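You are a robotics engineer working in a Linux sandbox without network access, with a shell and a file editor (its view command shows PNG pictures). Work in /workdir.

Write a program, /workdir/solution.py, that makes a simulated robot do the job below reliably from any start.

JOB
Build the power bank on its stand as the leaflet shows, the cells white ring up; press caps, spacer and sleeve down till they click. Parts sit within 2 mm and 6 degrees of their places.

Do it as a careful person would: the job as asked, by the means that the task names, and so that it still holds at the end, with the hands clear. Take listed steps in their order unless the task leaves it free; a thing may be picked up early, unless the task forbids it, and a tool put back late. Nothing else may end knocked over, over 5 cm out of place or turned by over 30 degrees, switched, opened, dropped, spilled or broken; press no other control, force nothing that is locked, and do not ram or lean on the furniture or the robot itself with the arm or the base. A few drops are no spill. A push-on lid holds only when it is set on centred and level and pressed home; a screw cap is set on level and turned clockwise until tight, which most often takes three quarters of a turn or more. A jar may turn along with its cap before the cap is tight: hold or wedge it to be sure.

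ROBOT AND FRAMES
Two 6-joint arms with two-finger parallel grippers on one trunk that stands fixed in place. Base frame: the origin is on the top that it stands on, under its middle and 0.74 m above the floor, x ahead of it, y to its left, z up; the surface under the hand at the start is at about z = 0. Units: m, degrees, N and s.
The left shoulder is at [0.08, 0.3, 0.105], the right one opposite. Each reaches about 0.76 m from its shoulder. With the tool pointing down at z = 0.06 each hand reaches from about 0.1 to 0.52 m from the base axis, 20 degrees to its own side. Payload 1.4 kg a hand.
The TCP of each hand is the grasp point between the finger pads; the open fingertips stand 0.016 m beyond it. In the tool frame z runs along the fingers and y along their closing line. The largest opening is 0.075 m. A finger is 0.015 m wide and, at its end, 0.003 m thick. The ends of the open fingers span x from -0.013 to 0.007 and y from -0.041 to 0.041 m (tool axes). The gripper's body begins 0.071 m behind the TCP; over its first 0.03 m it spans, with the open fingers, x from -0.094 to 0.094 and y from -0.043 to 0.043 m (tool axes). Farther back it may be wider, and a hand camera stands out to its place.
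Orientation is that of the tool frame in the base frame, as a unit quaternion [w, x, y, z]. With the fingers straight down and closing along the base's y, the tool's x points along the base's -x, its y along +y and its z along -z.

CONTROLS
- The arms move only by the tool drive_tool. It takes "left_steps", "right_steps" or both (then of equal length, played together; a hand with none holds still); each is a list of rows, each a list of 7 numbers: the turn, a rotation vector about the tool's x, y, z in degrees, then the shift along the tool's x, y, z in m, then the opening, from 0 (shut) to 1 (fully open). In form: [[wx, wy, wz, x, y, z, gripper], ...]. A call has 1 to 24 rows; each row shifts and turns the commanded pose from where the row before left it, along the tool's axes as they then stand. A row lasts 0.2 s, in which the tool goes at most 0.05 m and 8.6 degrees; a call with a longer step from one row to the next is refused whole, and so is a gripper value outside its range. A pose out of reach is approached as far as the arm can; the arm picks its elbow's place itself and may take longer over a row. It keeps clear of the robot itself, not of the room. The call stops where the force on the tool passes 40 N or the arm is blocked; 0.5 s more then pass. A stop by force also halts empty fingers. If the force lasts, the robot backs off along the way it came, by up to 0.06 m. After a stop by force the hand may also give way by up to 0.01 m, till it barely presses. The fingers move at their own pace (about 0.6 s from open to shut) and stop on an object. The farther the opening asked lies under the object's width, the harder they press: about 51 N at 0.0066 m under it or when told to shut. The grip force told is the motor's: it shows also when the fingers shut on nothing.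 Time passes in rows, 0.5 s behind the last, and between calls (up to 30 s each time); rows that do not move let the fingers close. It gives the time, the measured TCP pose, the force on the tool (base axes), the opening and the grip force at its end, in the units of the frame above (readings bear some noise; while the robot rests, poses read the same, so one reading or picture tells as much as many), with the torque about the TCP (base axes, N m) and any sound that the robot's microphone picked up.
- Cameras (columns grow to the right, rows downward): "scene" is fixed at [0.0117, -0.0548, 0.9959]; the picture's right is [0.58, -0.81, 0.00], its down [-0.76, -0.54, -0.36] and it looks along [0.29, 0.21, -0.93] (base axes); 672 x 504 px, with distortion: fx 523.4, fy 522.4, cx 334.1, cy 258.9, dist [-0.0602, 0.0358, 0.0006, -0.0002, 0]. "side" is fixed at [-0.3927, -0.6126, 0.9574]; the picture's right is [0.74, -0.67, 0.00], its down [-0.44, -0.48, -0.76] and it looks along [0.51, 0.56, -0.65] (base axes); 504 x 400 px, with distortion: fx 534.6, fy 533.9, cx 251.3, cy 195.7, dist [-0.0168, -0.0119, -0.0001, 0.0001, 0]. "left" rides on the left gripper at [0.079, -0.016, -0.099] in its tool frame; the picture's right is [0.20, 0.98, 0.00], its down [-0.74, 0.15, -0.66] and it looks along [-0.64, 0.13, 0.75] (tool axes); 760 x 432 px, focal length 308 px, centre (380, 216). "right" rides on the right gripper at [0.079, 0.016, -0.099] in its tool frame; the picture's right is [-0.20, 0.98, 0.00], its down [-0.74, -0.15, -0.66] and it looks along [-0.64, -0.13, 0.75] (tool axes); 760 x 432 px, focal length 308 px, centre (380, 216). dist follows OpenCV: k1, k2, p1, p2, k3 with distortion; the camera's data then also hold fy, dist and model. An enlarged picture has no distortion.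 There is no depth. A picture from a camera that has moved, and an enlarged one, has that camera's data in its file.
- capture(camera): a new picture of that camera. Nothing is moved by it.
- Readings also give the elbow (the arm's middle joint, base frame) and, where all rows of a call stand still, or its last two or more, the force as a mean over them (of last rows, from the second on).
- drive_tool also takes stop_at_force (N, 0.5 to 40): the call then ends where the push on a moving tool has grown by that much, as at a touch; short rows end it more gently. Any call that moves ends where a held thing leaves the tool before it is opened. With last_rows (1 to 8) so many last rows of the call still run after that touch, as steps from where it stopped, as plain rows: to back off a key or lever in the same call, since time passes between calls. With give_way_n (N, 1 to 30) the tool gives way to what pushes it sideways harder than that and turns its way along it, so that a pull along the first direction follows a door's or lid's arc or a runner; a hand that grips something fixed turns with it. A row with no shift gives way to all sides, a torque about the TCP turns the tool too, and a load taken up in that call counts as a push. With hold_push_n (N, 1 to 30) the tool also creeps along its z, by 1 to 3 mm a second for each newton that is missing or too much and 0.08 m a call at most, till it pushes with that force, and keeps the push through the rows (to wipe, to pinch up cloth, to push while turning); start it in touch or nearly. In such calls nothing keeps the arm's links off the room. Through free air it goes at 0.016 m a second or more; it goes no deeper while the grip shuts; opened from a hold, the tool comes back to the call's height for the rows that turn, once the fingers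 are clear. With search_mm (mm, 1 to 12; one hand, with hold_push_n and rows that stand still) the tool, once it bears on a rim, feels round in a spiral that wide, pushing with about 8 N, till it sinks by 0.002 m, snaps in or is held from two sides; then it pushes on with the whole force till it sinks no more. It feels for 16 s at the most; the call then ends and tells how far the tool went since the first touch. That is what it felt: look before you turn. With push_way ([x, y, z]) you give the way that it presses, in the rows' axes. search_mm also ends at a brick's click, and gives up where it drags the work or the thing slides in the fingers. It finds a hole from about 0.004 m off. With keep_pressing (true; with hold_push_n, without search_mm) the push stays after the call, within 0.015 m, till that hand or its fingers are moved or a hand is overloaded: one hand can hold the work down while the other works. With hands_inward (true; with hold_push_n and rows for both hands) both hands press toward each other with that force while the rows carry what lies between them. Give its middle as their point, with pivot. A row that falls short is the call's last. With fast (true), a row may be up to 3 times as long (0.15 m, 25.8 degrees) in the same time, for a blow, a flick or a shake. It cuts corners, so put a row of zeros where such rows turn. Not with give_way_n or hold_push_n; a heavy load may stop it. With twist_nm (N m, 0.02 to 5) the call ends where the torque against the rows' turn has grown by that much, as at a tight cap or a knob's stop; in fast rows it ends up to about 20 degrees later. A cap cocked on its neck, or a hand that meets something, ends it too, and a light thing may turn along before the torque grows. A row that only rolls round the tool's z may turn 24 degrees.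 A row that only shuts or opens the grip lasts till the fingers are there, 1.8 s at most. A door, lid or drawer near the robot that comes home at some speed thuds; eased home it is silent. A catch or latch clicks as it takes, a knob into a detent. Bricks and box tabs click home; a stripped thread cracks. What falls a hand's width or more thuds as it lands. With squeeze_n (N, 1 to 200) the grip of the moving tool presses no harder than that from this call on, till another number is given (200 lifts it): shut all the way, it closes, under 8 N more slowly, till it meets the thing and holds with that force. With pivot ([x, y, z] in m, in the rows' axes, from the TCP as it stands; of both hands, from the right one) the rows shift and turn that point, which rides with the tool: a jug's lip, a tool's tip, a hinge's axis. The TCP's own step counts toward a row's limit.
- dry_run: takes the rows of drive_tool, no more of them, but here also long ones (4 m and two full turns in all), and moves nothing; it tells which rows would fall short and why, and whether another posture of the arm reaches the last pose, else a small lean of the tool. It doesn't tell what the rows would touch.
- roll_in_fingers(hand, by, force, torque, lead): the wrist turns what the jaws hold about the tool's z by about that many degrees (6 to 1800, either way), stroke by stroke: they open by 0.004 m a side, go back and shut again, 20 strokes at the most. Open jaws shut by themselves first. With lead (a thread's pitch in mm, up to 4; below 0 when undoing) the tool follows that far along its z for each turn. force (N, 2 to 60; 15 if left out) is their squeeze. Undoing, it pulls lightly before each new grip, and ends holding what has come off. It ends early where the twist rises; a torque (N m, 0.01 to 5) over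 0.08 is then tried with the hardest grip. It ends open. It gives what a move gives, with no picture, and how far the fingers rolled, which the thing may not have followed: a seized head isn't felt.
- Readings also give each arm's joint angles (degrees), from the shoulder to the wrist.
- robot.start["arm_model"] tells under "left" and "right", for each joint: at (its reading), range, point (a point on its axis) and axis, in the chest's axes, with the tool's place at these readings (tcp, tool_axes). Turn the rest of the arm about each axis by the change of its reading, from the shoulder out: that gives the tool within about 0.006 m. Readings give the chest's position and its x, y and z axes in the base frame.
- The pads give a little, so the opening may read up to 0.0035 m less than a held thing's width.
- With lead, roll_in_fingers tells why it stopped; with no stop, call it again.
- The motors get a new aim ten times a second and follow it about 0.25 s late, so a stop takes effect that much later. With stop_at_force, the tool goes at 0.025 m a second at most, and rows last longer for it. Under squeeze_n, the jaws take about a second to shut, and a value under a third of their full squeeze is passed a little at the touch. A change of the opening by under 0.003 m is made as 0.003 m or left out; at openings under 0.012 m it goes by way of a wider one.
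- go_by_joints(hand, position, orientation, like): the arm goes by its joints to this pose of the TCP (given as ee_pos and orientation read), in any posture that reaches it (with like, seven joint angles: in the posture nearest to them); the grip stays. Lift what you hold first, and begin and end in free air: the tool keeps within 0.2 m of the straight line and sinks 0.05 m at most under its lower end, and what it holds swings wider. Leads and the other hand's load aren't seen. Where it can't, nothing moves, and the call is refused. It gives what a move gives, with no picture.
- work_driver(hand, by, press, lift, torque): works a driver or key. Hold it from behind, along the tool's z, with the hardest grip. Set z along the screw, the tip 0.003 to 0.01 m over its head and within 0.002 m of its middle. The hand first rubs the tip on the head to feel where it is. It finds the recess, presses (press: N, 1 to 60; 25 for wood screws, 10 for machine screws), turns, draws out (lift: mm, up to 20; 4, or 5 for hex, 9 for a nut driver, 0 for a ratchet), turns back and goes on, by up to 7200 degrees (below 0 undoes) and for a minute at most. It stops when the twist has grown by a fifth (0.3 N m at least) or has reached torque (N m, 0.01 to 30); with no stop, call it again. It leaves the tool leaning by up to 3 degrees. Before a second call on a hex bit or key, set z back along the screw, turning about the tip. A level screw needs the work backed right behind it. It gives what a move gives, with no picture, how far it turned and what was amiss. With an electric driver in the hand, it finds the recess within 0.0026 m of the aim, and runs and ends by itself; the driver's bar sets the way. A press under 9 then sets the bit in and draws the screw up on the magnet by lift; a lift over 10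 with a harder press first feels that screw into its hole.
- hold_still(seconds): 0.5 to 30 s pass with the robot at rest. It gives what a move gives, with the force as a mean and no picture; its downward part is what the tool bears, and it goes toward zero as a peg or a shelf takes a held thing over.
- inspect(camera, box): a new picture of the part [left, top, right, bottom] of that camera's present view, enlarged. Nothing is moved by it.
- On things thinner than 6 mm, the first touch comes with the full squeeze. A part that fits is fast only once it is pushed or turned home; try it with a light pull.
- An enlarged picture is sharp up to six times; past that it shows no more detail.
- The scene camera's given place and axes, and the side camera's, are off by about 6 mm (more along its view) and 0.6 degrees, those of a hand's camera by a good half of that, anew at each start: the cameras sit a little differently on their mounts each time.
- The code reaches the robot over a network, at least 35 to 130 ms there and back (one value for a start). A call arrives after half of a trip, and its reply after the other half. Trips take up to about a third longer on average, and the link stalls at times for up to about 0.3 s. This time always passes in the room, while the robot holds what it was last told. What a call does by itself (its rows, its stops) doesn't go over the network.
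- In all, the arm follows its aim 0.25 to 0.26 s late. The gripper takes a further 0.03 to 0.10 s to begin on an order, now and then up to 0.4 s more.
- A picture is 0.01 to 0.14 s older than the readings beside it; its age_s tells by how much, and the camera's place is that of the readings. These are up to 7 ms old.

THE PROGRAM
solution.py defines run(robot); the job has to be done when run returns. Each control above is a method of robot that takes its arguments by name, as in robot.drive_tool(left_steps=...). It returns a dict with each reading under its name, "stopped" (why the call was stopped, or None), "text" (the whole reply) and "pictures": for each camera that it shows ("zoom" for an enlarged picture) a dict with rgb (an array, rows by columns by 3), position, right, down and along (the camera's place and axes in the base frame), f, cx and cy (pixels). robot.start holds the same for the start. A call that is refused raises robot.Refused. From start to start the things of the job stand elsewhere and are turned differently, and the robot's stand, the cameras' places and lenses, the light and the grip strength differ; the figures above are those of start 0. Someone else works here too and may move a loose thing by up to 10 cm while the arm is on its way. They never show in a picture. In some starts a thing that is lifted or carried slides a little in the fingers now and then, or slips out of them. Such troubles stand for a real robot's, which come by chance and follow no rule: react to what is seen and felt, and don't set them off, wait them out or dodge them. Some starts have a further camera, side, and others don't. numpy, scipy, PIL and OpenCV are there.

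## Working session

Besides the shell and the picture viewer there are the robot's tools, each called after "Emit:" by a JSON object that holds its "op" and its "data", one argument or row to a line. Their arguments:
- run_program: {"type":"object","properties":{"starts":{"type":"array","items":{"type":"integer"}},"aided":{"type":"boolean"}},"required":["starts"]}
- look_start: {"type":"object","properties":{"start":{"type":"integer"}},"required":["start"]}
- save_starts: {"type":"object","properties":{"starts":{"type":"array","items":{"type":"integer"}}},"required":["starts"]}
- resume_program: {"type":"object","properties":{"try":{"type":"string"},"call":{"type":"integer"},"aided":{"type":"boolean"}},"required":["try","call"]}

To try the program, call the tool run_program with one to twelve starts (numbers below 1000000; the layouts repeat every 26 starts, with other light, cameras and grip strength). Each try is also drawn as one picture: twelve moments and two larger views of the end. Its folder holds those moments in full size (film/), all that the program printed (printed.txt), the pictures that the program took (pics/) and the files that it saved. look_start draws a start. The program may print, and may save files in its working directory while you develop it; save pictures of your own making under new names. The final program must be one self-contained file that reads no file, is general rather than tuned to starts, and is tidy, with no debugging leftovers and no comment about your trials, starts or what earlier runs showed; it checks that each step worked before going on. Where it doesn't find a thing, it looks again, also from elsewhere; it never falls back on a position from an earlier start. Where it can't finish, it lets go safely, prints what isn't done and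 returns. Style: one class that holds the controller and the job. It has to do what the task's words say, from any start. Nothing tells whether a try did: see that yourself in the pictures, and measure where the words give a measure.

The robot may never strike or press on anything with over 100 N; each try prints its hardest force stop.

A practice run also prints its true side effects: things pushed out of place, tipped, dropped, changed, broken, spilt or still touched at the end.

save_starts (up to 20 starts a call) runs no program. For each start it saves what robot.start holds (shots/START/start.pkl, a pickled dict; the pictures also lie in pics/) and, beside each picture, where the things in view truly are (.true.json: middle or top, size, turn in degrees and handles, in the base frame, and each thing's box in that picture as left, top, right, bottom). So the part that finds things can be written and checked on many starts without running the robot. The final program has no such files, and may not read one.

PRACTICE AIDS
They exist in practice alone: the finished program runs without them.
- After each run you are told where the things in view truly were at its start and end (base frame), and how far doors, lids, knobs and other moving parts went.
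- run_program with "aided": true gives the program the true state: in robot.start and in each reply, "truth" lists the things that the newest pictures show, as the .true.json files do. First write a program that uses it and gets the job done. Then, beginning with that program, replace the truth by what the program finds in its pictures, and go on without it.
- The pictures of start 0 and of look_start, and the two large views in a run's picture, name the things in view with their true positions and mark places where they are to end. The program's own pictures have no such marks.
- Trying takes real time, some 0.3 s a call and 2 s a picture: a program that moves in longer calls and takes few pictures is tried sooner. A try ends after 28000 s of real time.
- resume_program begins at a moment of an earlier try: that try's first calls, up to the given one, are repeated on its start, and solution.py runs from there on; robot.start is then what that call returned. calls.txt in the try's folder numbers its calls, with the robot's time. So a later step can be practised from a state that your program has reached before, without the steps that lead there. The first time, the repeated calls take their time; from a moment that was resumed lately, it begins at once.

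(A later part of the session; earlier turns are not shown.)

```bash
cd /workdir; cat src/i_handle.py
```

```text
    # ------------------------------------------------------------ handling

    def look(self, hand, things, zoom=True):
        view = self.photograph(hand.camera, things if zoom else ())
        return [self.observe(view, thing) for thing in things]

    def feel(self, view, thing, least, *slips):
        """Observes a held thing that may have slid in the fingers, by so many times the usual slip."""
        return self.observe(view, thing, least, [finger_spread(thing.pose, SLIP * k ** 2) for k in slips])

    def regard(self, hand, X, asides):
        """Takes the held thing to the pose X, or so far aside of it, and looks how it sits in the fingers."""
        thing = hand.held
        postures = [self.posture(hand, shift(z=abs(y) / 4) @ X @ shift(y=y) @ inv(thing.pose)) for y in asides]
        postures.sort(key=lambda q: excess(0.012 - self.clearance(hand, q), 0.004) + np.abs(q - hand.read).sum())
        for q in postures:
            self.travel(hand, q)
            if self.feel(self.photograph(hand.camera, [thing]), thing, 0.68, 0.4, 1.5):
                return
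            if self.feel(self.photograph(hand.camera), thing, 0.75, 2.5):
                return
        raise Trouble(f'the {thing.kind} sits badly in the fingers')

    def find_place(self, view, thing):
        """Observes the parts that show the thing's place, and tells whether any is seen. The stand slides easily."""
        return any([self.observe(view, guide, 0.6, (STILL, SHOVE) if guide is self.stand else (STILL,))
                    for guide in self.guides(thing)])

    def watch(self, hand):
        """Looks at the held thing close to its place, where the dark foot cap is lost in its own shadow."""
        thing = hand.held
        view = self.photograph(hand.camera, [thing] + self.guides(thing)[:1])
        if thing.kind != 'foot cap':
            self.feel(view, thing, 0.7, 0.05, 1)
        self.find_place(view, thing)

    def lose(self, hand):
        thing, hand.held = hand.held, None
        self.miss(thing)

    def unsure(self, thing, across, up, tilt, spin):
        """Widens the estimate of a thing at rest: mm and degrees in the base's axes."""
        X = self.pose(thing)
        spin = 0.01 if thing.kind == 'cell' and X[2, 2] > 0.7 else spin
        self.loosen(thing, level_spread(X, across, across, up, tilt, tilt, spin))

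    def rise(self, hand, height):
        X = self.pose(hand)
        self.glide(hand, frame(p=height * (EZ if hand.held else upward(X))) @ X, 0.04)

    def hover(self, hand, thing, grip, height):
        """Takes the hand to a height over its grip, and makes sure that the thing is still there."""
        self.attempt = (hand.name, X := self.pose(thing) @ grip)
        self.park(self.mate(hand))
        heights = height + min(2 * self.doubt(hand, thing), 0.03), height
        q = np.array([self.posture(hand, frame(p=way * h) @ X) for h in heights for way in (upward(X), EZ)])
        self.travel(hand, q[np.minimum(self.clearance(hand, q), 0.004).argmax()])
        if self.doubt(hand, hand.camera) > 0.003:
            self.study_fingers(hand)
        self.unsure(thing, 3, 0.3, 0.2, 3)
        self.confirm(self.photograph(hand.camera), thing)

    def confirm(self, view, thing):
        """Misses a thing that doesn't show. Where it was missed before and found again, less of it has to."""
        least = 0.45 if any(self.distance(thing, place) < 0 for place in thing.tried) else 0.6
        if not self.observe(view, thing, least, (STILL, level_spread(self.pose(thing), 8, 8, 5, 0.5, 0.5, 3))):
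            self.miss(thing)
            thing.tried.append(thing.last)
            raise Trouble(f'the {thing.kind} is not where it was')

    def centre(self, hand, thing, above, within):
        """Brings the open fingers to a pose over the thing, evenly on both sides of it."""
        self.move(hand, [self.posture(hand, above())], 0.3)
        if not self.look(hand, [thing])[0] and thing is not self.mate(hand).held:
            self.confirm(self.photograph(hand.camera, [thing]), thing)
        for _ in range(3):
            if abs(offset(above(), self.pose(hand))[1]) < within:
                break
            self.approach(hand, self.posture(hand, above()))

    def close_on(self, hand, thing, width, leeway=0.0):
        """Shuts the fingers, and tells whether they have met the thing where it is that wide."""
        self.grip(hand, 0, squeeze_n=thing.part.squeeze)
        self.note('width', thing, self.width(hand))
        hand.bite = self.width(hand)
        return -4 * MM < hand.bite - width < 2 * MM + leeway

    def pick(self, leg):
        hand, thing, entry = leg.hand, leg.thing, leg.grip @ leg.skew
        self.relabel(thing, leg.turn)

        def over(height):
            X = self.pose(thing) @ entry
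            return frame(p=height * upward(X)) @ X

        askew = np.abs(rotvec(leg.skew[:3, :3]))
        width = leg.width + askew @ [0.01, 0, 0.02]
        depth = depth_of(self.pose(thing), thing.shape, entry) + askew[0] * width / 2
        q = np.array([self.posture(hand, over(height)) for height in (0, 0.015, 0.03)])
        near = [thing] + self.built() * (thing.parent is self.stand)
        hand.opening = max(width + np.array([0.03, 0.024, 0.019, 0.014]),
                           key=lambda w: min(self.clearance(hand, q, near, w).min(), 0.005) + (0.05 - askew[0]) * w)
        self.hover(hand, thing, entry, min(depth, 0.04) + 0.03)
        self.centre(hand, thing, lambda: over(depth + 0.012), 0.2 * (hand.opening - width))
        grounded = max(self.floor(thing) + 1.5 * MM - tip_height(over(0), hand.opening), 0)
        self.lower(hand, over(grounded), (0.7 if thing.part.thin else 2.5) * MM, max(depth / 2, 4 * MM))
        if grounded > 0.5 * MM:
            self.glide(hand, shift(z=-0.003) @ over(0), 0.012, scatter=None)
        if not self.close_on(hand, thing, leg.width, width - leg.width):
            self.grip(hand, max(self.width(hand), width) + 0.012)
            self.rise(hand, depth + 0.02)
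            if thing.strayed:
                self.miss(thing)
            raise Trouble(f'the {thing.kind} was not gripped well')
        halfway = offset(leg.grip, entry) / 2
        X = inv(nudge(leg.grip, halfway + offset(entry, self.relative(thing, hand)[0]) * [1, 0, 1, 0, 1, 0]))
        seated = thing.parent is self.stand
        thing.home = None if seated or thing.strayed or askew.any() else self.pose(thing)
        yielded = np.diag(np.r_[0.005 * askew[[0, 0, 0]], askew / 2] ** 2)
        self.take(hand, thing, X, spread(1, 0.3, 1, 1, 1.5, 0.5) + yielded)
        self.rise(hand, 0.025 + seated * thing.part.lead)

    def rake(self, thing, hand, start, pull):
        """Lowers the closed fingers at a thing and draws it along. As it may tumble, it is looked for anew."""
        hand.opening = 0.0
        self.hover(hand, thing, start, 0.035)
        self.centre(hand, thing, lambda: shift(z=0.02) @ self.pose(thing) @ start, 0.002)
        X = self.pose(thing) @ start
        self.lower(hand, X, 1.5 * MM)
        if thing.kind == 'plate' or self.flush(thing):
            X = shift(z=-2 * MM - self.give(hand)) @ X
            self.glide(hand, X, 0.012, scatter=None)
            self.note('bearing', self.push(hand) / 1000)
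        self.glide(hand, pull @ X, 0.02, X, scatter=None)
        self.note('raked', offset(pull @ X, self.pose(hand)), self.push(hand) / 1000)
        self.rise(hand, 0.035)
        thing.pose, self.caution = pull @ thing.pose, CAUTION
        self.miss(thing)
        self.look_around(LOOKOUTS[0])

    def take(self, hand, thing, X, cov):
        self.restart(thing, hand, X, finger_spread(X, cov))
        hand.held, thing.tried = thing, []

    def hand_over(self, giver):
        """Turns the held thing over by passing it to the other hand, and gives that hand."""
        thing, taker = giver.held, self.mate(giver)
        X, grip, width = self.meeting(giver)
        self.attempt = (giver.name, X)
        self.travel(giver, self.posture(giver, X))
        self.feel(self.photograph(giver.camera, [thing]), thing, 0.68, 0.4, 1.5)
        taker.opening = width + 0.024

        def before(distance):
            return self.pose(thing) @ grip @ shift(z=-distance)

        self.travel(taker, self.posture(taker, before(0.07)))
        for hand in self.hands:
            self.loosen(hand, WANDER)
        self.look(taker, [thing], zoom=False)
        self.centre(taker, thing, lambda: before(0.025), 0.002)
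        self.glide(taker, before(0), 0.015)
        self.look(taker, [thing])
        for _ in range(4):
            miss = offset(before(0), self.pose(taker))
            self.note('met', miss)
            if np.all(np.abs(miss[:3]) < np.array([3, 3, 1.2]) * MM) or np.linalg.norm(miss[:3]) > 0.012:
                break
            self.approach(taker, self.posture(taker, before(0)))
        X = inv(nudge(grip, offset(before(0), self.pose(taker)) * [1, 0, 1, 0, 1, 0]))
        if not self.close_on(taker, thing, width):
            self.grip(taker, width + 0.024)
            self.glide(taker, before(0.07))
            self.park(taker)
            raise Trouble(f'the {thing.kind} was not taken over')
        giver.held, thing.home = None, None
        self.take(taker, thing, X, spread(1.5, 0.5, 1.5, 2, 2, 2))
        self.grip(giver, self.width(giver) + 0.016)
        self.glide(giver, self.pose(giver) @ shift(z=-0.07), 0.04)
        self.park(giver)
        return taker

    def set_aside(self, hand):
        """Stands the held thing on the table, from where it can be fetched with a better grip."""
        self.feel(self.photograph(hand.camera), hand.held, 0.68, 0.4, 1.5)
        spot, cost = self.resting_spot(hand)
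        if cost > PASSING and hand.held.kind != 'sleeve':
            hand = self.hand_over(hand)
            spot, _ = self.resting_spot(hand)
        self.put_down(hand, spot)

    def release(self, hand, parent, gap):
        """Opens the fingers and draws them up till they are clear of the thing."""
        thing, hand.held = hand.held, None
        depth = depth_of(self.pose(thing), thing.shape, inv(thing.pose))
        self.attach(thing, parent)
        self.grip(hand, self.width(hand) + gap)
        self.rise(hand, depth + 0.02)
        return thing

    def put_down(self, hand, spot):
        thing = hand.held
        self.attempt = (hand.name, spot @ inv(thing.pose))
        self.park(self.mate(hand))
        self.travel(hand, self.posture(hand, shift(z=0.025) @ spot @ inv(thing.pose)))
        self.feel(self.photograph(hand.camera, [thing]), thing, 0.68, 0.4, 1.5)
        self.glide(hand, shift(z=0.008) @ spot @ inv(thing.pose))
        self.glide(hand, shift(z=-0.005) @ spot @ inv(thing.pose), 0.012, scatter=None)
        X = self.pose(thing)
        self.release(hand, None, 0.015)
        self.settle(hand, thing, shift(*(X - spot)[:2, 3]) @ spot)

    def settle(self, hand, thing, X, doubt=5):
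        """Looks where a thing that was let go at the pose X has come to rest, within some mm and degrees of it."""
        self.restart(thing, None, X, STILL)
        self.unsure(thing, doubt, 0.4, 0.3, doubt - 2)
        if not self.look(hand, [thing], zoom=False)[0]:
            self.miss(thing)
            raise Trouble(f'the {thing.kind} is not where it was set down')

    def relabel(self, thing, T):
        """Gives the thing other axes in which it has the same shape."""
        self.redefine(thing, thing.parent, thing.pose @ T, adjoint(inv(T)) @ np.eye(len(self.cov))[thing.slot])

    # ------------------------------------------------------------ the lying sleeve

    def tip(self, hand, X, dip, pinch, shares):
        """Turns the sleeve, which lies at the pose X, about its far edge by each share of the dip in turn."""
        self.follow(hand, [self.posture(hand, X @ hooking(DIPS[dip], s) @ PINCHES[pinch]) for s in shares], None)

    def hook(self, hand, sleeve, end, dip, pinch):
        """Tips up that end of the lying sleeve with one finger, and pinches its wall."""
        hand.opening = BITE * np.tan(DIPS[dip]) + 0.012
        self.hover(hand, sleeve, end @ BEFORE[dip, pinch], 0.03)
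        self.centre(hand, sleeve, lambda: self.pose(sleeve) @ end @ BEFORE[dip, pinch], 0.002)
        X = self.pose(sleeve) @ end
        self.glide(hand, X @ HOOKED[dip, pinch], 0.015)
        self.note('hooked', offset(X @ HOOKED[dip, pinch], self.pose(hand)))
        self.tip(hand, X, dip, pinch, eased(16))
        self.grip(hand, 0, squeeze_n=sleeve.part.squeeze)
        self.note('width', sleeve, self.width(hand))
        self.restart(sleeve, hand, inv(end @ RIM @ PINCHES[pinch]), spread(2, 0.5, 3, 2, 3, 1))
        hand.held, hand.bite, sleeve.home = sleeve, 0.0, None
        self.rise(hand, 0.02)
        if not self.feel(self.photograph(hand.camera), sleeve, 0.6, 0, 1):
            self.grip(hand, hand.opening + 0.03)
            self.lose(hand)
            raise Trouble('the sleeve was not caught')

    def lay_down(self, hand, spot, end, dip, pinch):
        """Sets the far edge of the pinched sleeve on the table and lowers it about that edge."""
        sleeve, X = hand.held, spot @ end
        self.travel(hand, self.posture(hand, shift(z=0.02) @ X @ TIPPED[dip, pinch]))
        self.glide(hand, shift(z=-0.002) @ X @ TIPPED[dip, pinch], 0.02, scatter=None)
        hand.held = None
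        self.restart(sleeve, None, spot, STILL)
        self.grip(hand, BITE * np.tan(DIPS[dip]) + 0.012)
        self.tip(hand, X, dip, pinch, 1 - eased(16))
        self.glide(hand, X @ BEFORE[dip, pinch])
        self.rise(hand, 0.03)
        self.settle(hand, sleeve, spot)

    def stand_up(self, sleeve, reluctance):
        """Sets the lying sleeve upright. Where its top end is hard to get at, it is first laid the other way round."""
        for hand in self.hands:
            self.park(hand)
        self.read_label(self.photograph(self.scene, [sleeve]), sleeve)
        costs = np.array([self.hook_costs(sleeve, self.pose(sleeve) @ end) for end in ENDS])
        costs[1] += 12 + reluctance
        other_end, h, dip, pinch = np.unravel_index(costs.argmin(), costs.shape)
        self.note('HOOK', other_end, h, dip, pinch, costs.min() / 1000, costs[1 - other_end].min() / 1000)
        hand = self.hands[h]
        self.hook(hand, sleeve, ENDS[other_end], dip, pinch)
        if other_end:
            spot, dip = self.turning_spot(hand, pinch)
            self.lay_down(hand, spot, ENDS[1], dip, pinch)
        else:
            self.set_aside(hand)

    # ------------------------------------------------------------ fitting

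    def guides(self, thing):
        """The built parts that show the thing's place: of the cells, the two that are nearest to it."""
        cells = sorted(self.built('cell'), key=lambda t: np.linalg.norm(self.relative(t, thing)[0][:2, 3]))
        groups = [cells[:2] if kind == 'cell' else self.built(kind) for kind in thing.part.guides]
        return [t for group in groups for t in group if t is not thing]
< truncated lines 287-316 >
...lace_of(thing, seat, thing.part.lead) @ inv(thing.pose))
        goal[1] -= 0.008 / self.reach(hand)
        for attempt in range(12):
            self.approach(hand, goal)
            self.watch(hand)
            entry = self.place_of(thing, seat, thing.part.lead)
            posture, miss = self.crossing(hand, entry, hand.read)
            self.note('align', thing, miss, sideways(miss, thing.shape))
            if sideways(miss, thing.shape) < (0.7 + 0.05 * attempt) * MM and np.linalg.norm(miss[3:5]) < 1.3 * DEG:
                break
            rates = np.array([self.crossing(hand, entry, hand.read + 1e-3 * e)[1] - miss for e in np.eye(6)]).T / 1e-3
            goal = hand.read + best_turns(rates * weights[:, None], miss * weights)
            gap = (self.crossing(hand, entry, goal)[0][1] - goal[1]) * self.reach(hand)
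            if not 0.0055 < gap < 0.013:
                goal[1] += (gap - 0.008) / self.reach(hand)
        return posture[1]

    def push(self, hand):
        return self.reading[hand.name + '_contact_force'][2]

    def sink(self, hand, seat, shoulder):
        """Lowers the held thing by the shoulder, past the given angle, till it is in or bears on something."""
        part = hand.held.part
        way = shoulder - hand.read[1] + part.sink / self.reach(hand)
        self.follow(hand, hand.read + np.outer(eased(8), SHOULDER_ONLY * way), None)
        for _ in range(8):
            inside = self.misfit(hand.held, seat)[1] < part.lead - part.sink + 0.5 * MM
            if inside or self.push(hand) > (8 if part.sink > 2 * MM else 3):
                break
            self.send(hand, [hand.aim + SHOULDER_ONLY * 0.003 / self.reach(hand)])

    def count_parts(self, view):
        """Makes sure that the parts which are about to be covered are still in their seats."""
        for thing in itertools.chain(*self.uppermost()[:1]):
            fit = self.measure(view, thing, STILL)
            if fit and fit.share > 0.5 and fit.match < 0.3:
                self.miss(thing)
                raise Trouble(f'the {thing.kind} has left its seat')

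    def insert(self, hand, seat):
        """Brings the held thing down onto its seat; lifts it again where it lands on a rim."""
        thing, part = hand.held, hand.held.part
        self.attempt = (hand.name, self.place_of(thing, seat) @ inv(thing.pose))
        for _ in range(3):
            self.regard(hand, self.place_of(thing, seat, part.lead + 0.02), (0.065, -0.065))
            view = self.photograph(hand.camera)
            if thing.kind == 'cell' and thing.strayed and self.read_ends([view], thing):
                raise Trouble('the cell is upside down')
            if thing.kind == 'dust cap':  # its guides are so near the camera that the arm's errors show the most
                self.loosen(hand, WANDER)
            if not self.find_place(view, thing):
                raise Trouble('the stand is not in sight')
            self.count_parts(view)
            self.sink(hand, seat, self.align(hand, seat))
            self.watch(hand)
            aside, height, _ = self.misfit(thing, seat)
            if aside < 1.6 * MM if part.sink <= 2 * MM else aside < 3.5 * MM and height < part.lead - part.sink / 2:
                if part.lead > 0.01:
                    self.glide(hand, self.place_of(thing, seat, -0.004) @ inv(thing.pose), 0.015, scatter=None)
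                return
            self.rise(hand, max(part.lead - height, 0) + 0.015)
        raise Trouble(f'the {thing.kind} does not go in')

    def press(self, hand):
        """Sends the command on down past what the tool bears on, till it clicks or pushes hard enough."""
        X, clicks = forward(hand.base, hand.aim), self.clicks
        self.unsure(self.stand, 1, 0, 0, 0.5)
        try:
            for depth in np.arange(1, 19) * self.give(hand):
                self.send(hand, [inverse(hand.base, shift(z=-depth) @ X)] * 2)
                self.note('press', depth, self.push(hand) / 1000, self.pose(hand)[2, 3])
                if self.clicks > clicks or self.push(hand) > 36:
                    break
            self.send(hand, [inverse(hand.base, shift(z=-d) @ X) for d in np.linspace(depth, 0, 4)[1:]])
        except Trouble:
            if 'force' not in str(self.reading['stopped']):
                raise

    def relax(self, hand):
        """Takes the load off a held part, since a loaded catch would throw it out as the fingers open."""
        self.send(hand, [hand.read + hand.sag - 0.8 * hand.friction * SHOULDER_ONLY] * 2)

    def tap(self, hand, thing, grip, along, height, gap):
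        """Presses a part home with the fingertips."""
        touch = shift(along, 0, height) @ touching(grip)
        self.grip(hand, gap, squeeze_n=20)
        self.glide(hand, shift(z=0.012) @ self.pose(thing) @ touch)
        view = self.photograph(hand.camera, self.guides(thing)[:1] + [thing])
        self.find_place(view, thing)
        if thing.kind != 'foot cap':
            self.observe(view, thing)
        self.lower(hand, shift(z=0.002) @ self.pose(thing) @ touch, 0.01)
        self.glide(hand, shift(z=-0.004) @ self.pose(thing) @ touch, 0.012, scatter=None)
        self.press(hand)
        self.rise(hand, 0.03)
        self.grip(hand, 0.045)

    def check(self, hand, thing, seat):
        """Looks whether the thing, let go, is on its seat. The foot cap doesn't show in the stand's dark pocket."""
        self.restart(thing, self.stand, inv(self.pose(self.stand)) @ self.place_of(thing, seat, 1 * MM), STILL)
        self.unsure(thing, 1.5, 2.5, 2, 1.5)
        view = self.photograph(hand.camera, self.guides(thing) + [thing])
        in_sight = self.find_place(view, thing)
        if thing.kind == 'foot cap':
            return in_sight
        if not self.observe(view, thing, 0.6, (STILL, spread(5, 5, 5, 6, 5, 0.01 if thing.kind == 'cell' else 5))):
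            self.miss(thing)
            raise Trouble(f'the {thing.kind} is not where it was let go')
        return self.on_seat(thing, seat)

    def on_seat(self, thing, seat):
        aside, height, tilt = self.misfit(thing, seat)
        return aside < 2.5 * MM and height < 3 * MM and tilt < (1.9 if thing.kind == 'plate' else 4) * DEG

    def count_in(self, thing, seat):
        """Takes the thing as fitted; one that has snapped in sits exactly."""
        thing.seat = seat
        if thing.part.snaps:
            self.restart(thing, self.stand, seat, spread(0.3, 0.3, 0.3, 0.3, 0.2, 0.3))
        else:
            self.attach(thing, self.stand)
            self.expect(self.stand, thing, seat, 0.6, 0.6, 0.6, 1, 0.5, 0.7)

    def fit(self, hand, seat):
        """Fits the held thing. A part that snaps in is home when it has clicked, any other when it is seen to be."""
        thing, part, clicks, grip = hand.held, hand.held.part, self.clicks, inv(hand.held.pose)
        try:
            self.insert(hand, seat)
            if part.pushed and self.clicks == clicks:
                self.press(hand)
            if part.snaps and self.clicks == clicks:
                self.relax(hand)
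            self.release(hand, self.stand, 0.007 if thing.kind in ('foot cap', 'plate') else 0.018)
        except Trouble:
            if thing.last is None or np.linalg.norm(apply(inv(self.pose(self.stand) @ seat), thing.last)[:2]) > 0.008:
                raise
            print(f'The {thing.kind} has slipped out right over its place.')
            thing.last = None
            self.grip(hand, 0.045)
            self.rise(hand, 0.025)
        home = self.clicks > clicks or self.check(hand, thing, seat)
        for tap in part.taps:
            if home and self.clicks == clicks:
                self.tap(hand, thing, grip, *tap)
        if part.snaps:
            home = self.clicks > clicks
        self.note('fitted', thing, home, self.clicks - clicks)
        if not home:
            thing.strayed |= not part.snaps
            raise Trouble(f'the {thing.kind} is not home')
        self.count_in(thing, seat)

    # ------------------------------------------------------------ the job

    def loose(self, part):
        """The loose parts of a kind; where none is known, it is looked for from ever other places."""
        for lookout in LOOKOUTS:
            if things := [t for t in self.found(part.kind) if t.seat is None]:
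                return things
            self.look_around(lookout)
        for thing in self.things:
            thing.tried = []
        self.troubles[len(self.built())] += 3
        raise Trouble(f'no {part.kind} is in sight')

    def coax(self, part):
        """Rakes a part that lies askew in the foot cap, whose walls keep the fingers from its edges, to its seat."""
        for _ in range(3):
            thing = self.loose(part)[0]
            seat = min(self.free_seats(part), key=lambda seat: self.misfit(thing, seat)[0])
            aside, _, tilt = self.misfit(thing, seat)
            if self.on_seat(thing, seat) or aside > 0.02 or tilt > 40 * DEG:
                return
            self.rake(thing, *self.way_in(thing, seat))

    def fallen_home(self, part):
        """Counts in a stray part that needs no press and is seen to rest on a free seat; tells whether there is one."""
        if part.kind == 'plate':
            self.coax(part)
        for thing, seat in itertools.product(self.loose(part), self.free_seats(part)):
            if thing.strayed and not part.snaps and self.on_seat(thing, seat):
                self.count_in(thing, seat)
                return True
        return False

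    def fetch(self, part):
        """Gets a loose part of this kind into a hand that can fit it; gives the hand and the seat."""
        things = self.loose(part)
        for reluctance in (0, 6, 12, 24, 48, 96):
            if part.kind == 'sleeve' and self.pose(things[0])[2, 2] < -0.7:
                self.relabel(things[0], ENDS[1])
            if part.kind == 'sleeve' and self.pose(things[0])[2, 2] < 0.7:
                self.stand_up(things[0], 3 * reluctance)
                continue
            leg = min((self.plan(t, reluctance) for t in things), key=lambda leg: leg.cost)
            self.note('plan', leg)
            things = [leg.thing]
            if leg.effort > 18 and (way := self.way_out(leg.thing, leg.effort + 5 - reluctance)):
                self.rake(leg.thing, *way)
                things = self.loose(part)
                continue
            self.pick(leg)
            if leg.seat is not None:
                return leg.hand, leg.seat
            self.set_aside(leg.hand)
        raise Trouble(f'the {part.kind} cannot be brought to the stand')

    def look_around(self, lookout):
        """Looks what has gone from its place, and where it is."""
        views = self.views_from(*lookout)
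        for thing in self.found():
            if thing is self.stand:
                self.observe(views[-1], thing, 0.7, (STILL, SHOVE, 50 * SHOVE))
            elif thing.parent is None:
                pushed = level_spread(self.pose(thing), 5, 5, 0.1, 0.1, 0.1, 6)
                if not self.observe(views[-1], thing, 0.8, (STILL, pushed)) and self.gone(views[-1], thing):
                    self.miss(thing)
        self.search(views)
        for thing in self.things:
            if thing.last is not None or thing.pose is None and thing.part.seats:
                self.track_down(thing, views)
        if all(thing.last is None for thing in self.things):
            self.review(views[-1])

    def review(self, overview):
        """Looks, from the top down, whether uncovered parts that only rest in their seats have been knocked off."""
        top = apply(self.pose(self.stand), EZ * self.stack_height())
        if any(self.distance(thing, top) < 0.005 for thing in self.found() if thing.seat is None):
            return
        for things in self.uppermost():
            fallen = [thing for thing in things if not self.in_place(thing, overview)]
            for thing in fallen:
                self.miss(thing)
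            if len(fallen) < len(things):
                return

    def let_go(self):
        """Draws the hands back from whatever they are close to, and sets down what they hold."""
        for hand in self.hands:
            if hand.held and self.width(hand) < 0.4 * hand.bite:
                self.lose(hand)
            if not hand.held and self.width(hand) > hand.opening + 2 * MM:
                self.grip(hand, self.width(hand) + 0.008)
            higher = shift(z=0.03) @ self.pose(hand)
            if self.clearance(hand, hand.read) < 0 < body_room(hand, self.posture(hand, higher)):
                self.rise(hand, 0.03)
        for hand in self.hands:
            if hand.held:
                self.put_down(hand, self.easy_spot(hand) if hand.held.home is None else hand.held.home)

    def recover(self):
        """After a trouble: notes the grip that failed, frees the hands, and looks what has changed."""
        self.failures += [self.attempt] * bool(self.attempt)
        self.attempt = None
        self.let_go()
        self.look_around(LOOKOUTS[0])

    def wanted(self):
        """The parts that are still to be fitted, in the leaflet's order."""
        return [part for part in PARTS.values() if len(self.built(part.kind)) < len(part.seats)]

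    def build(self):
        calm = True
        while self.wanted():
            part = self.wanted()[0]
            try:
                if not calm:
                    self.recover()
                    calm = True
                elif not self.fallen_home(part):
                    self.fit(*self.fetch(part))
                    self.caution = CAUTION
                    self.note('done', part)
            except self.setbacks as trouble:
                print(f'{part.kind}: {trouble}')
                self.note('TROUBLE', str(trouble))
                calm = False
                self.troubles[len(self.built())] += 1
                if self.troubles.max() >= 16:
                    raise Trouble(f'the {part.kind} could not be fitted') from trouble

    def withdraw(self):
        """Sets down whatever is still held, and folds the arms away from the stand."""
        for _ in range(3):
            try:
                self.let_go()
                for hand in self.hands:
                    self.park(hand, -45 if self.pose(self.stand)[1, 3] / hand.base[1] > 1.2 else 60)
                return
            except self.setbacks as trouble:
                print(f'withdrawing: {trouble}')

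    def note(self, *what):
        pass

    def run(self):
        try:
            self.survey()
            try:
                self.build()
            finally:
                self.withdraw()
        except self.setbacks as trouble:
            print(f'Giving up: {trouble}.')
        missing = [part.kind for part in self.wanted()]
        print('Not fitted: ' + ', '.join(missing) + '.' if missing else 'The power bank is built.')


def run(robot):
    PowerBankBuilder(robot).run()
```

```bash
cd /workdir; ls runs/066_start217/pics | grep png | awk -F_ '$1>=440 && $1<=660' | tr '\n' ' '; cat dev/show.py; sed -n 283,320p src/i_handle.py
```

```text
441_zoom.png 444_zoom.png 450_zoom.png 451_zoom.png 453_zoom.png 455_zoom.png 457_zoom.png 461_zoom.png 464_zoom.png 476_zoom.png 479_zoom.png 495_zoom.png 505_zoom.png 508_zoom.png 509_zoom.png 510_scene.png 511_zoom.png 512_zoom.png 513_zoom.png 514_zoom.png 515_zoom.png 516_zoom.png 517_zoom.png 518_zoom.png 519_zoom.png 522_zoom.png 525_zoom.png 537_zoom.png 538_zoom.png 540_zoom.png 542_zoom.png 544_zoom.png 549_zoom.png 554_zoom.png 557_zoom.png 569_zoom.png 571_zoom.png 576_zoom.png 577_zoom.png 580_zoom.png 585_zoom.png 587_zoom.png 588_zoom.png 589_scene.png 590_zoom.png 591_zoom.png 592_zoom.png 593_zoom.png 594_zoom.png 595_zoom.png 596_zoom.png 597_zoom.png 598_zoom.png 600_zoom.png 602_zoom.png 607_zoom.png 608_zoom.png 610_zoom.png 615_zoom.png 617_zoom.png 618_zoom.png 619_scene.png 620_zoom.png 621_zoom.png 622_zoom.png 623_zoom.png 624_zoom.png 625_zoom.png 626_zoom.png 627_zoom.png 628_zoom.png 630_zoom.png 632_zoom.png 637_zoom.png 638_zoom.png 640_zoom.png 642_zoom.png 645_zoom.png 649_zoom.png 652_zoom.png from ana import *
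def loadobs(run):
    O=[]
    with open(sorted(glob.glob(f'/workdir/runs/{run}*/obs.pkl'),key=len)[0] if '/' not in run else run+'/obs.pkl','rb') as f:
        while True:
            try: O.append(pickle.load(f))
            except EOFError: break
    d=os.path.dirname(f.name)
    for o in O: o['dir']=d
    return O
def oview(o): return Record(image=cv2.imread(o['dir']+'/view%03d.jpg'%o['id'])[...,::-1].astype(np.float32)/.8,f=o['f'],centre=o['centre'])
def oblock(o): return [(Y,MODELS[k] if isinstance(k,str) else jaws(k) if i==0 else MODELS['foot cap'],g) for i,(Y,k,g) in enumerate(o['blockers'])]
def show(run,ns,cols=2,k=1,gamma=.7,lines=True,out='/workdir/v/a.png',crop=None):
    O=loadobs(run); ims=[]
    for n in ns:
        L=[o for o in O if o['n']==n and o['kind'] in MODELS]; v=oview(L[0]); L=[o for o in L if o['id']==L[0]['id']]
        im=draw(v,[],k,gamma)
        for o in L if lines else []:
            X=o['fit'].pose if o['fit'] else o['Z']; P=outline(v,X,MODELS[o['kind']],5/k,oblock(o))[0]
            for p in np.round((pixels(v,apply(X,P))+.5)*k-.5).astype(int): im[p[1],p[0]]=(0,255,255) if o['good'] else (0,0,255)
        if crop: im=im[int(crop[1]*k):int(crop[3]*k),int(crop[0]*k):int(crop[2]*k)]
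        ims.append(im)
    mont(ims,cols,out,ns)
if __name__=='__main__':
    a=sys.argv; show(a[1],[int(x) for x in a[2].split(',')],**eval('dict(%s)'%(a[3] if len(a)>3 else '')))
        """The built parts that show the thing's place: of the cells, the two that are nearest to it."""
        cells = sorted(self.built('cell'), key=lambda t: np.linalg.norm(self.relative(t, thing)[0][:2, 3]))
        groups = [cells[:2] if kind == 'cell' else self.built(kind) for kind in thing.part.guides]
        return [t for group in groups for t in group if t is not thing]

    def place_of(self, thing, seat, height=0.0):
        """The thing's pose at a height over its seat, going by where the part that takes it really sits."""
        base = self.built(thing.part.guides[0])[0]
        origin, stand = self.pose(base) @ inv(base.seat), self.pose(self.stand)
        axes = stand @ turn(EZ, yaw_of(inv(stand) @ origin)) @ seat
        entry = frame(axes[:3, :3], apply(origin, seat[:3, 3] + EZ * thing.part.lead))
        return entry @ shift(z=height - thing.part.lead)

    def misfit(self, thing, seat):
        """How far the thing is off its seat: sideways at its worse end, in height, and in tilt."""
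        miss = offset(self.place_of(thing, seat), self.pose(thing))
        self.note('misfit', thing, miss)
        return sideways(miss, thing.shape), miss[2], np.linalg.norm(miss[3:5])

    def crossing(self, hand, entry, q):
        """The posture, and the held thing's miss, when the shoulder alone lowers it from q to its entry."""
        q = q.copy()
        for _ in range(3):
            X = forward(hand.base, np.array([q, q + [0, 1e-4, 0, 0, 0, 0]]) + hand.error.sum(0))
            z = (inv(entry) @ X @ hand.held.pose)[:, 2, 3]
            q[1] -= z[0] * 1e-4 / (z[1] - z[0])
        return q, offset(entry, forward(hand.base, q + hand.error.sum(0)) @ hand.held.pose)

    def align(self, hand, seat):
        """Sets all joints but the shoulder for the entry, so that the last descent needs that joint alone.
        Each round turns just the joints whose own scatter is less than the miss that they mend."""
        thing = hand.held
        weights = np.array([1, 1, 0, 0.03, 0.03, lever(thing.shape)]) / MM
        goal = self.posture(hand, self.place_of(thing, seat, thing.part.lead) @ inv(thing.pose))
        goal[1] -= 0.008 / self.reach(hand)
        for attempt in range(12):
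            self.approach(hand, goal)
            self.watch(hand)
```

```bash
cd /workdir; sed -n 1,420p src/g_class.py
```

```text
class Trouble(Exception):
    """A step has not worked."""


class PowerBankBuilder:
    """Keeps one Kalman estimate of the arms' errors, the cameras and the parts, and builds by it."""

    def __init__(self, robot):
        self.robot, self.reading = robot, robot.start
        self.cov, self.nodes = np.zeros((0, 0)), []
        self.hands = [self.new_hand(name) for name in BASES]
        self.scene = self.new_camera('scene', None, spread(7, 7, 12, 0.7, 0.7, 0.7))
        self.things = [self.new_node(kind, None, None, np.eye(6), shape=MODELS[kind], part=PARTS[kind], seat=None,
                                     last=None, tried=[], strayed=False) for kind in SEARCH_ORDER]
        self.stand, self.ribs = self.things[0], []
        self.stand.seat = np.eye(4)
        self.heights = np.full(COLUMNS.shape[:2], np.inf)
        self.cards, self.bins = np.zeros((2, *COLUMNS.shape[:2]), bool)
        self.field, self.clicks, self.failures, self.attempt, self.caution = None, 0, [], None, CAUTION
        self.troubles = np.zeros(len(self.things), int)
        self.setbacks = (Trouble, robot.Refused, ValueError)

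    # ------------------------------------------------------------ the estimate

    def new_node(self, kind, parent, pose, cov, **more):
        node = Record(kind=kind, parent=parent, pose=pose, slot=slice(len(self.cov), len(self.cov) + len(cov)), **more)
        self.cov = block_diag(self.cov, cov)
        self.nodes.append(node)
        return node

    def new_hand(self, name):
        """A hand's errors are a lasting offset and a passing play for each joint."""
        hand = self.new_node('hand', None, None, np.diag(np.r_[OFFSETS, np.full(6, PLAY)] ** 2), name=name,
                             base=BASES[name], error=np.zeros((2, 6)), read=self.joints(name), sag=np.zeros(6),
                             friction=FRICTION, lag_cov=np.tile(np.diag([0.5 * DEG, 0.15 * DEG]) ** 2, (6, 1, 1)),
                             opening=OPEN, held=None, anchored=False)
        hand.aim = hand.read
        hand.camera = self.new_camera(name, hand, spread(4, 4, 4, 0.4, 0.4, 0.4))
        return hand

    def new_camera(self, name, parent, cov):
        picture = self.robot.start['pictures'][name]
        gain = table_gain(picture['rgb'])
        return self.new_node('camera', parent, inv(self.pose(parent)) @ camera_pose(picture), cov, name=name,
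                             gain=np.ones(3) if gain is None else gain, f=picture['f'],
                             centre=np.array([picture['cx'], picture['cy']]),
                             size=np.array(picture['rgb'].shape[1::-1]))

    def pose(self, node):
        if node is None:
            return np.eye(4)
        if node.kind == 'hand':
            return forward(node.base, node.read + node.error.sum(0))
        return self.pose(node.parent) @ node.pose

    def rates(self, node):
        """How a node moves, in its own axes, with each error of the estimate."""
        if node is None:
            return np.zeros((6, len(self.cov)))
        rates = self.rates(node.parent)
        if node.kind == 'hand':
            rates[:, node.slot] = np.tile(jacobian(node.base, node.read + node.error.sum(0)), 2)
        else:
            rates = adjoint(inv(node.pose)) @ rates
            rates[:, node.slot] += np.eye(6)
        return rates

    def relative(self, a, b):
        """The pose of b in the axes of a, and its rates."""
        Z = inv(self.pose(a)) @ self.pose(b)
        return Z, self.rates(b) - adjoint(inv(Z)) @ self.rates(a)

    def doubt(self, a, b):
        """How far from its estimate b may well be, as seen from a."""
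        H = self.relative(a, b)[1][:3]
        return np.sqrt(np.trace(H @ self.cov @ H.T))

    def update(self, H, information, pull):
        PH = self.cov @ H.T
        gain = PH @ np.linalg.inv(np.eye(len(H)) + information @ H @ PH)
        self.cov = self.cov - gain @ information @ PH.T
        self.cov = (self.cov + self.cov.T) / 2
        change = gain @ pull
        for node in self.nodes:
            if node.kind == 'hand':
                node.error = node.error + change[node.slot].reshape(2, 6)
            elif node.pose is not None:
                node.pose = nudge(node.pose, change[node.slot])

    def expect(self, a, b, X, *sigma):
        """Takes it as measured that b has the pose X in the axes of a."""
        Z, H = self.relative(a, b)
        information = np.linalg.inv(spread(*sigma))
        self.update(H, information, information @ offset(Z, X))

    def restart(self, node, parent, pose, cov):
        node.parent, node.pose = parent, pose
        self.cov[node.slot], self.cov[:, node.slot] = 0, 0
        self.cov[node.slot, node.slot] = cov

    def redefine(self, node, parent, pose, H):
        T = np.eye(len(self.cov))
        T[node.slot] = H
        node.parent, node.pose, self.cov = parent, pose, T @ self.cov @ T.T

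    def attach(self, node, parent):
        self.redefine(node, parent, *self.relative(parent, node))

    def loosen(self, node, cov):
        self.cov[node.slot, node.slot] += cov

    def found(self, *kinds):
        return [t for t in self.things if t.pose is not None and (not kinds or t.kind in kinds)]

    def distance(self, thing, points):
        return prism_distance(self.pose(thing), thing.shape.high, thing.shape.rounding, points)

    def others(self, thing):
        """All that the thing, or the fingers that take it, may come up against."""
        return [other for other in self.found() + self.ribs if other is not thing]

    def floor(self, thing):
        """The height of the broad surface under the thing: the table, the card with the ribs or the stand's base."""
        X = self.pose(thing)
        under, lowest = apply(X, thing.shape.middle) * [1, 1, 0], apply(X, thing.shape.corners)[:, 2].min()
        if self.distance(self.stand, under + MM * EZ) < 0:
            return self.stand.shape.high[2] * (lowest > self.stand.shape.high[2] - 3 * MM)
        share = np.average(self.cards, weights=np.exp(-np.linalg.norm(FEET - under, axis=2) / 0.004))
        return CARD_HEIGHT * (share > 0.05 and lowest > CARD_HEIGHT * (1 - share))

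    def built(self, *kinds):
        return [t for t in self.found(*kinds) if t.seat is not None]

    # ------------------------------------------------------------ seeing

    def photograph(self, camera, things=()):
        """All of a camera's view, or the part of it that shows the given things."""
        low, high = np.zeros(2), camera.size
        if things:
            where = np.vstack([pixels(camera, apply(self.relative(camera, t)[0], t.shape.corners)) for t in things])
            where = np.clip(where, 0, camera.size)
            share = np.max((np.ptp(where, axis=0) + 40) / camera.size)
            half = camera.size / 2 * np.clip(share, 0.25 if camera.parent else 0.17, 1)
            middle = np.clip((where.min(0) + where.max(0)) / 2, half, camera.size - half)
            low, high = middle - half, middle + half
        picture = self.robot.inspect(camera=camera.name, box=np.r_[low, high].tolist())['pictures']['zoom']
        gain = table_gain(picture['rgb'])
        camera.gain = camera.gain if gain is None else gain
        return Record(image=picture['rgb'] * camera.gain.astype(np.float32), f=picture['f'], camera=camera,
                      centre=np.array([picture['cx'], picture['cy']]) - 0.5,
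                      fingers=[(inv(camera.pose), jaws(self.width(camera.parent)), 1.0 * MM)] if camera.parent else [])

    def overview(self):
        """A sharp view from the scene camera."""
        whole = self.robot.capture(camera='scene')['pictures']['scene']
        tile = self.scene.size / 3
        boxes = [np.clip(np.r_[tile * at - 3, tile * np.add(at, 1) + 3], 0, np.tile(self.scene.size, 2))
                 for at in itertools.product(range(3), repeat=2)]
        view = mosaic(whole, [self.robot.inspect(camera='scene', box=b.tolist())['pictures']['zoom'] for b in boxes], 3)
        view.camera, view.fingers = self.scene, []
        self.loosen(self.scene, spread(0.5, 0.5, 0.5, 0.03, 0.03, 0.03))
        return view

    def kept(self, view):
        """Ties a hand's view to the place where it was taken, so that it still serves after the hand has moved."""
        node = self.new_node('camera', view.camera, np.eye(4), STILL)
        self.attach(node, None)
        view.camera = node
        return view

    def blockers(self, view, thing, Z):
        """The fingers and the things that may stand before the given one in the view."""
        def extent(X, shape):
            middle = apply(X, (shape.low + shape.high) / 2)
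            return unit(middle), np.arcsin(min(np.linalg.norm(shape.high - shape.low) / 2 / np.linalg.norm(middle), 1))

        way, size = extent(Z, thing.shape)
        blockers, to_camera = list(view.fingers), inv(self.pose(view.camera))
        aloft = thing.parent is not None or apply(self.pose(thing), thing.shape.corners)[:, 2].min() > 0.008
        for other in self.found():
            Y = to_camera @ self.pose(other)
            other_way, other_size = extent(Y, other.shape)
            beneath = other is self.stand and aloft or (other.kind, thing.kind) == ('foot cap', 'plate')
            if other is not thing and not beneath and way @ other_way > np.cos(size + other_size):
                blockers.append((Y, other.shape, 0.5 * MM))
        return blockers

    def absorb(self, view, thing, fit):
        Z, H = self.relative(view.camera, thing)
        slop = spread(0.1, 0.1, 0.15, 0.3, 0.3, 100) if thing.kind == 'cell' else spread(0.1, 0.1, 0.15, 0.2, 0.1, 0.1)
        soften = np.linalg.inv((5 if thing.kind in ('stand', 'holder') else 1) * np.eye(6) + fit.information @ slop)
        self.update(H, soften @ fit.information, soften @ (fit.information @ offset(Z, fit.pose) + fit.pull))

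    def mistaken(self, thing, X):
        """Whether another part of the thing's kind is known to be at the pose X."""
        middles = [apply(self.pose(t), t.shape.middle) for t in self.found(thing.kind) if t is not thing]
        return any(np.linalg.norm(middle - apply(X, thing.shape.middle)) < 0.008 for middle in middles)

    def measure(self, view, thing, moved):
        """The fit of a thing in the view, where enough of it shows."""
        Z, H = self.relative(view.camera, thing)
        if not np.any(inside(view, pixels(view, apply(Z, thing.shape.corners)))):
            return None
        prior = 1.5 * (H @ self.cov @ H.T + moved) + spread(0.4, 0.4, 0.4, 0.3, 0.3, 0.3)
        shape = thing.shape if self.pose(thing)[2, 2] > 0.7 else FALLEN_MODELS[thing.kind]
        fit = fit_pose(view, Z, shape, prior, self.blockers(view, thing, Z))
        self.note('observe', view, thing, Z, fit, fit is not None and fit.match > 0.6)
        if fit and self.mistaken(thing, self.pose(view.camera) @ fit.pose):
            return None
        if fit and np.trace(prior[:3, :3]) > 0.016 ** 2:
            return fit if fit.match + min(fit.share, 0.75) / 2 > 1.13 else None
        return fit if fit and (fit.share >= 0.15 or fit.count >= 25 and fit.match > 0.8) else None

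    def observe(self, view, thing, least=0.6, moves=(STILL,)):
        """Corrects the estimate by how the thing shows in the view, and tells whether it does. It may have
        moved by any of the given spreads, but a wider one has to fit clearly better than a plausible narrow one."""
        best = None
        for moved in moves:
            fit = self.measure(view, thing, moved) if least < 1 else None
            if fit and fit.match >= least:
                best, least = (fit, moved), fit.match - 0.15 * (fit.surprise > 30)
            least += 0.1
        if best:
            self.loosen(thing, best[1])
            self.absorb(view, thing, best[0])
        return best is not None

    def study_fingers(self, hand):
        """Finds where the camera sits on the hand, from the fingertips in its view."""
        shape = jaws(self.width(hand))
        tips = self.new_node('tips', hand, np.eye(4), STILL, shape=model(shape.bodies[:2]))
        for things in ([], [tips]):
            view = self.photograph(hand.camera, things)
            Z, H = self.relative(hand.camera, hand)
            fit = fit_pose(view, Z, shape, 1.5 * H @ self.cov @ H.T + spread(0.3, 0.3, 0.3, 0.1, 0.1, 0.1))
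            if fit and fit.match > 0.85:
                self.absorb(view, hand, fit)

    def read_label(self, view, sleeve):
        """Gives the sleeve the axes in which its label, a little nearer to the top end, fits best."""
        Z = self.relative(view.camera, sleeve)[0]
        fits = [fit_pose(view, Z @ end, sleeve.shape, spread(2, 2, 2, 1, 1, 1), view.fingers) for end in ENDS]
        self.note('label', [fit and round(fit.match, 2) for fit in fits])
        self.relabel(sleeve, ENDS[np.argmax([fit.match if fit else 0 for fit in fits])])

    def read_ends(self, views, cell):
        """Turns the cell's axes over where its white ring shows at the other end, and tells whether it does."""
        upright, overturned = (sum(cell_end(view, self.relative(view.camera, cell)[0] @ twin) for view in views)
                               for twin in cell.part.twins)
        self.note('ends', upright, overturned)
        if overturned > upright:
            self.relabel(cell, cell.part.twins[1])
        return overturned > upright

    def candidates(self, view, thing):
        """Fits of the thing at the places where its colour shows, each with a score."""
        eye, part, shape = self.pose(view.camera), thing.part, thing.shape
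        rests = part.rests if thing.kind == 'sleeve' else [part.waits]
        found = []
        for rest in rests:
            upright = rest[2, 2] > 0.7
            spin = 0.01 if thing.kind == 'cell' and upright else 5
            sigma = (5, 5, 7, 0.7, 0.7, spin) if view.camera is self.scene else (6, 6, 10, 2.5, 2.5, spin)
            places = likely_places(coarsened(view), eye, thing.kind, rest, SEARCH_ORDER.count(thing.kind) + 3)
            for X in (place @ flip @ rest for place in places for flip in FLIPS[:2 - upright]):
                if self.taken(X, shape):
                    continue
                if fit := fit_pose(view, inv(eye) @ X, shape, level_spread(X, *sigma), view.fingers):
                    found.append(Record(view=view, fit=fit, place=X, score=fit.match * min(1, fit.share / 0.7)))
        return found

    def taken(self, X, shape):
        """Whether a known thing or the robot itself is where the shape would be."""
        middle = apply(X, (shape.low + shape.high) / 2)
        return (any(self.distance(t, middle) < 0.012 for t in self.found())
                or any(prism_distance(Y, (r, r, height), r, middle) < 0.003 for Y, r, height in FIXTURES))

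    def search(self, views):
        """Looks for the missing things in the views."""
        options, unseen = {}, []
        for thing in (t for t in self.things if t.pose is None and t.last is None):
            if thing.kind not in options:
                good = [c for view in views for c in self.candidates(view, thing) if c.score > 0.62]
                options[thing.kind] = sorted(good, key=lambda c: c.score + 0.1 * (c.view.camera is self.scene))
            while options[thing.kind] and thing.pose is None:
                best = options[thing.kind].pop()
                eye = self.pose(best.view.camera)
                X = eye @ best.fit.pose
                way = X[:3, 3] - eye[:3, 3]
                rest = flat(*(eye[:3, 3] + way * (best.place[2, 3] - eye[2, 3]) / way[2]),
                            yaw_of(X @ inv(best.place))) @ frame(best.place[:3, :3])
                if not self.taken(rest, thing.shape):
                    self.restart(thing, None, rest, STILL)
                    self.unsure(thing, 40, 2.5 if thing.kind == 'bridge' else 0.4, 0.3, 10)
                    self.absorb(best.view, thing, best.fit)
                    self.note('adopt', best.view, thing, best.fit.pose, best.fit, True)
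                    if thing.part.waits[2, 3] > CARD_HEIGHT:
                        self.ribs.append(self.new_node('rib', thing, inv(thing.part.waits), STILL, shape=RIB))
                        self.attach(self.ribs[-1], None)
                    unseen += [(v, thing) for v in views if v is not best.view and not self.observe(v, thing, 0.85)]
        for view, thing in unseen:
            self.observe(view, thing, 0.7)

    def carve(self, view):
        """Notes as free whatever the view looks through on its way to the table or a known thing."""
        eye = self.pose(view.camera)
        coarse = coarsened(view)
        ground = cleaned(coloured(coarse, 'table', 'card'), 3)
        for thing in self.found():
            if view.camera is self.scene or thing.part.thin:
                ground |= silhouette(coarse, inv(eye) @ self.pose(thing), thing.shape, 0.006)
        ground = cv2.morphologyEx(ground, cv2.MORPH_CLOSE, np.ones((7, 7), np.uint8))
        self.heights = np.minimum(self.heights, free_heights(coarse, eye, ground > 0))
        if view.camera is self.scene:
            self.cards |= lookup(coarse, coloured(coarse, 'card'), apply(inv(eye), FEET))
            self.bins |= lookup(coarse, coloured(coarse, 'bin'), apply(inv(eye), FEET))
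        for thing in self.found():
            under = self.distance(thing, FEET + EZ * apply(self.pose(thing), thing.shape.middle)[2]) < 0.012
            self.heights[under], self.bins[under] = 0, False
        self.field = None

    def chart(self, views):
        """Adds the views whose places are well known to the map of the room."""
        for view in views:
            if self.doubt(view.camera, self.stand) < 0.008:
                self.carve(view)
        self.cards, self.bins = solid(self.cards), solid(self.bins)

    def all_views(self):
        return [self.kept(self.photograph(hand.camera)) for hand in self.hands] + [self.overview()]

    def views_from(self, left, right, roll):
        """What all cameras see with the folded arms swung outward and their wrists rolled by so many degrees."""
        for hand, outward in zip(self.hands, (left, right)):
            self.park(hand, outward, roll)
        return self.all_views()

    def all_found(self):
        return all(thing.pose is not None for thing in self.things if thing.kind != 'holder')

    def survey(self):
        """Folds the arms and finds the parts and the free room; swings them outward only once that is known."""
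        views = []
        for hand in self.hands:
            outward = hand.read[0] * np.sign(hand.base[1])
            self.anchor(hand)
            self.move(hand, [self.stance(hand, outward, 0, 0.32, 10), self.stance(hand, outward)])
            self.study_fingers(hand)
        for stations in SURVEYS:
            for inward, roll in np.multiply(stations, DEG):
                for hand in self.hands:
                    self.move(hand, [self.stance(hand, -inward, roll)])
                views += self.all_views()
            self.search(views)
            if self.all_found():
                break
        if self.stand.pose is None:
            raise Trouble('the stand is not in sight')
        self.chart(views)
        for lookout in LOOKOUTS[:4]:
            if not self.all_found():
                self.search(views := self.views_from(*lookout))
                self.chart(views)

    # ------------------------------------------------------------ things that have fallen or were moved

    def miss(self, thing):
        """Notes that a thing is no longer where it was."""
        thing.last = apply(self.pose(thing), thing.shape.middle)
        self.note('LOST', thing, thing.last)
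        thing.pose, thing.seat, thing.strayed = None, None, True

    def gone(self, view, thing):
        """Whether bare ground shows in the view where the thing should be."""
        shown = silhouette(coarsened(view), self.relative(view.camera, thing)[0], thing.shape, 0)
        bare = coloured(coarsened(view), 'table', 'card')[shown]
        return len(bare) > 50 and bare.mean() > (0.7 if thing.part.thin and thing.part.seats else 0.35)

    def sights(self, views, thing):
        """Each view with its camera's pose and its votes for the missing thing. Known things of a like colour
        don't count for it, nor do the bright rims, contacts and labels of the others for a pale thing."""
        alike = next((kinds for kinds in LOOKALIKES if thing.kind in kinds), [thing.kind])
        others = [(self.pose(other), other) for other in self.found() if other is not thing]
        known = [(apply(X, other.shape.corners), True) for X, other in others if other.kind in alike]
        if 'spacer' in alike:
            known += [(apply(X, points), True) for X, other in others for points, _ in other.shape.bodies[1:]]
            known += [(apply(X, points), False) for X, other in others for points, _ in other.shape.loops]
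        sights = []
        for view in views:
            eye, coarse = self.pose(view.camera), coarsened(view)
            patches = [(apply(inv(eye), points), filled) for points, filled in known]
            if 'fingers' in alike:
                patches += [(apply(X, points), True) for X, fingers, _ in view.fingers for points, _ in fingers.bodies]
            votes = colour_votes(coarse, thing.kind, covered(coarse, patches, 0.003), coarse.f / eye[2, 3])
            sights.append((coarse, eye, votes))
        return sights

    def close_views(self, thing):
        """Takes a hand to two places over the thing, from which it sees two sides of it at a slant. A look
        doesn't count where it has shown the thing to be elsewhere."""
        eyes = np.array([(PEEKS @ hand.camera.pose)[:, :3, 3] for hand in self.hands])
        costs = excess(52 * DEG - np.arccos(unit(eyes)[..., 2]), (5 if thing.kind == 'dust cap' else 15) * DEG)
        costs += 3 * (np.linalg.norm(PEEKS[:, :3, 3], axis=1) > 0.1)
        costs += 3 * min(len(thing.tried), 3) * np.random.default_rng(len(thing.tried)).random(costs.shape)
        seen = 0
        for _ in range(6):
            middle = apply(self.pose(thing), thing.shape.middle) + EZ * 0.3 * max(thing.shape.high[2] - 0.02, 0)
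            X, lines = frame(p=middle) @ PEEKS, middle + np.multiply.outer(np.linspace(0.1, 0.6, 10), eyes)
            screened = np.any([self.distance(t, lines) < 0.008 for t in self.found() if t is not thing], (0, 1))
            facing = np.abs(unit(eyes) @ self.pose(thing)[:3, 2])
            edge_on = excess(0.4 - facing, 0.15) * (thing.kind in ('plate', 'board'))
            total = self.crowding(X, 0, self.strain(X, 0) + costs + 15 * screened + edge_on, [], OPEN, 0.01)
            if total.min() > 70 or seen == 2:
                break
            h, k = np.unravel_index(total.argmin(), total.shape)
            hand, alike = self.hands[h], np.exp(-np.sum((eyes - eyes[h, k]) ** 2, -1) / 0.09 ** 2)
            hand.opening = OPEN
            self.park(self.mate(hand))
```

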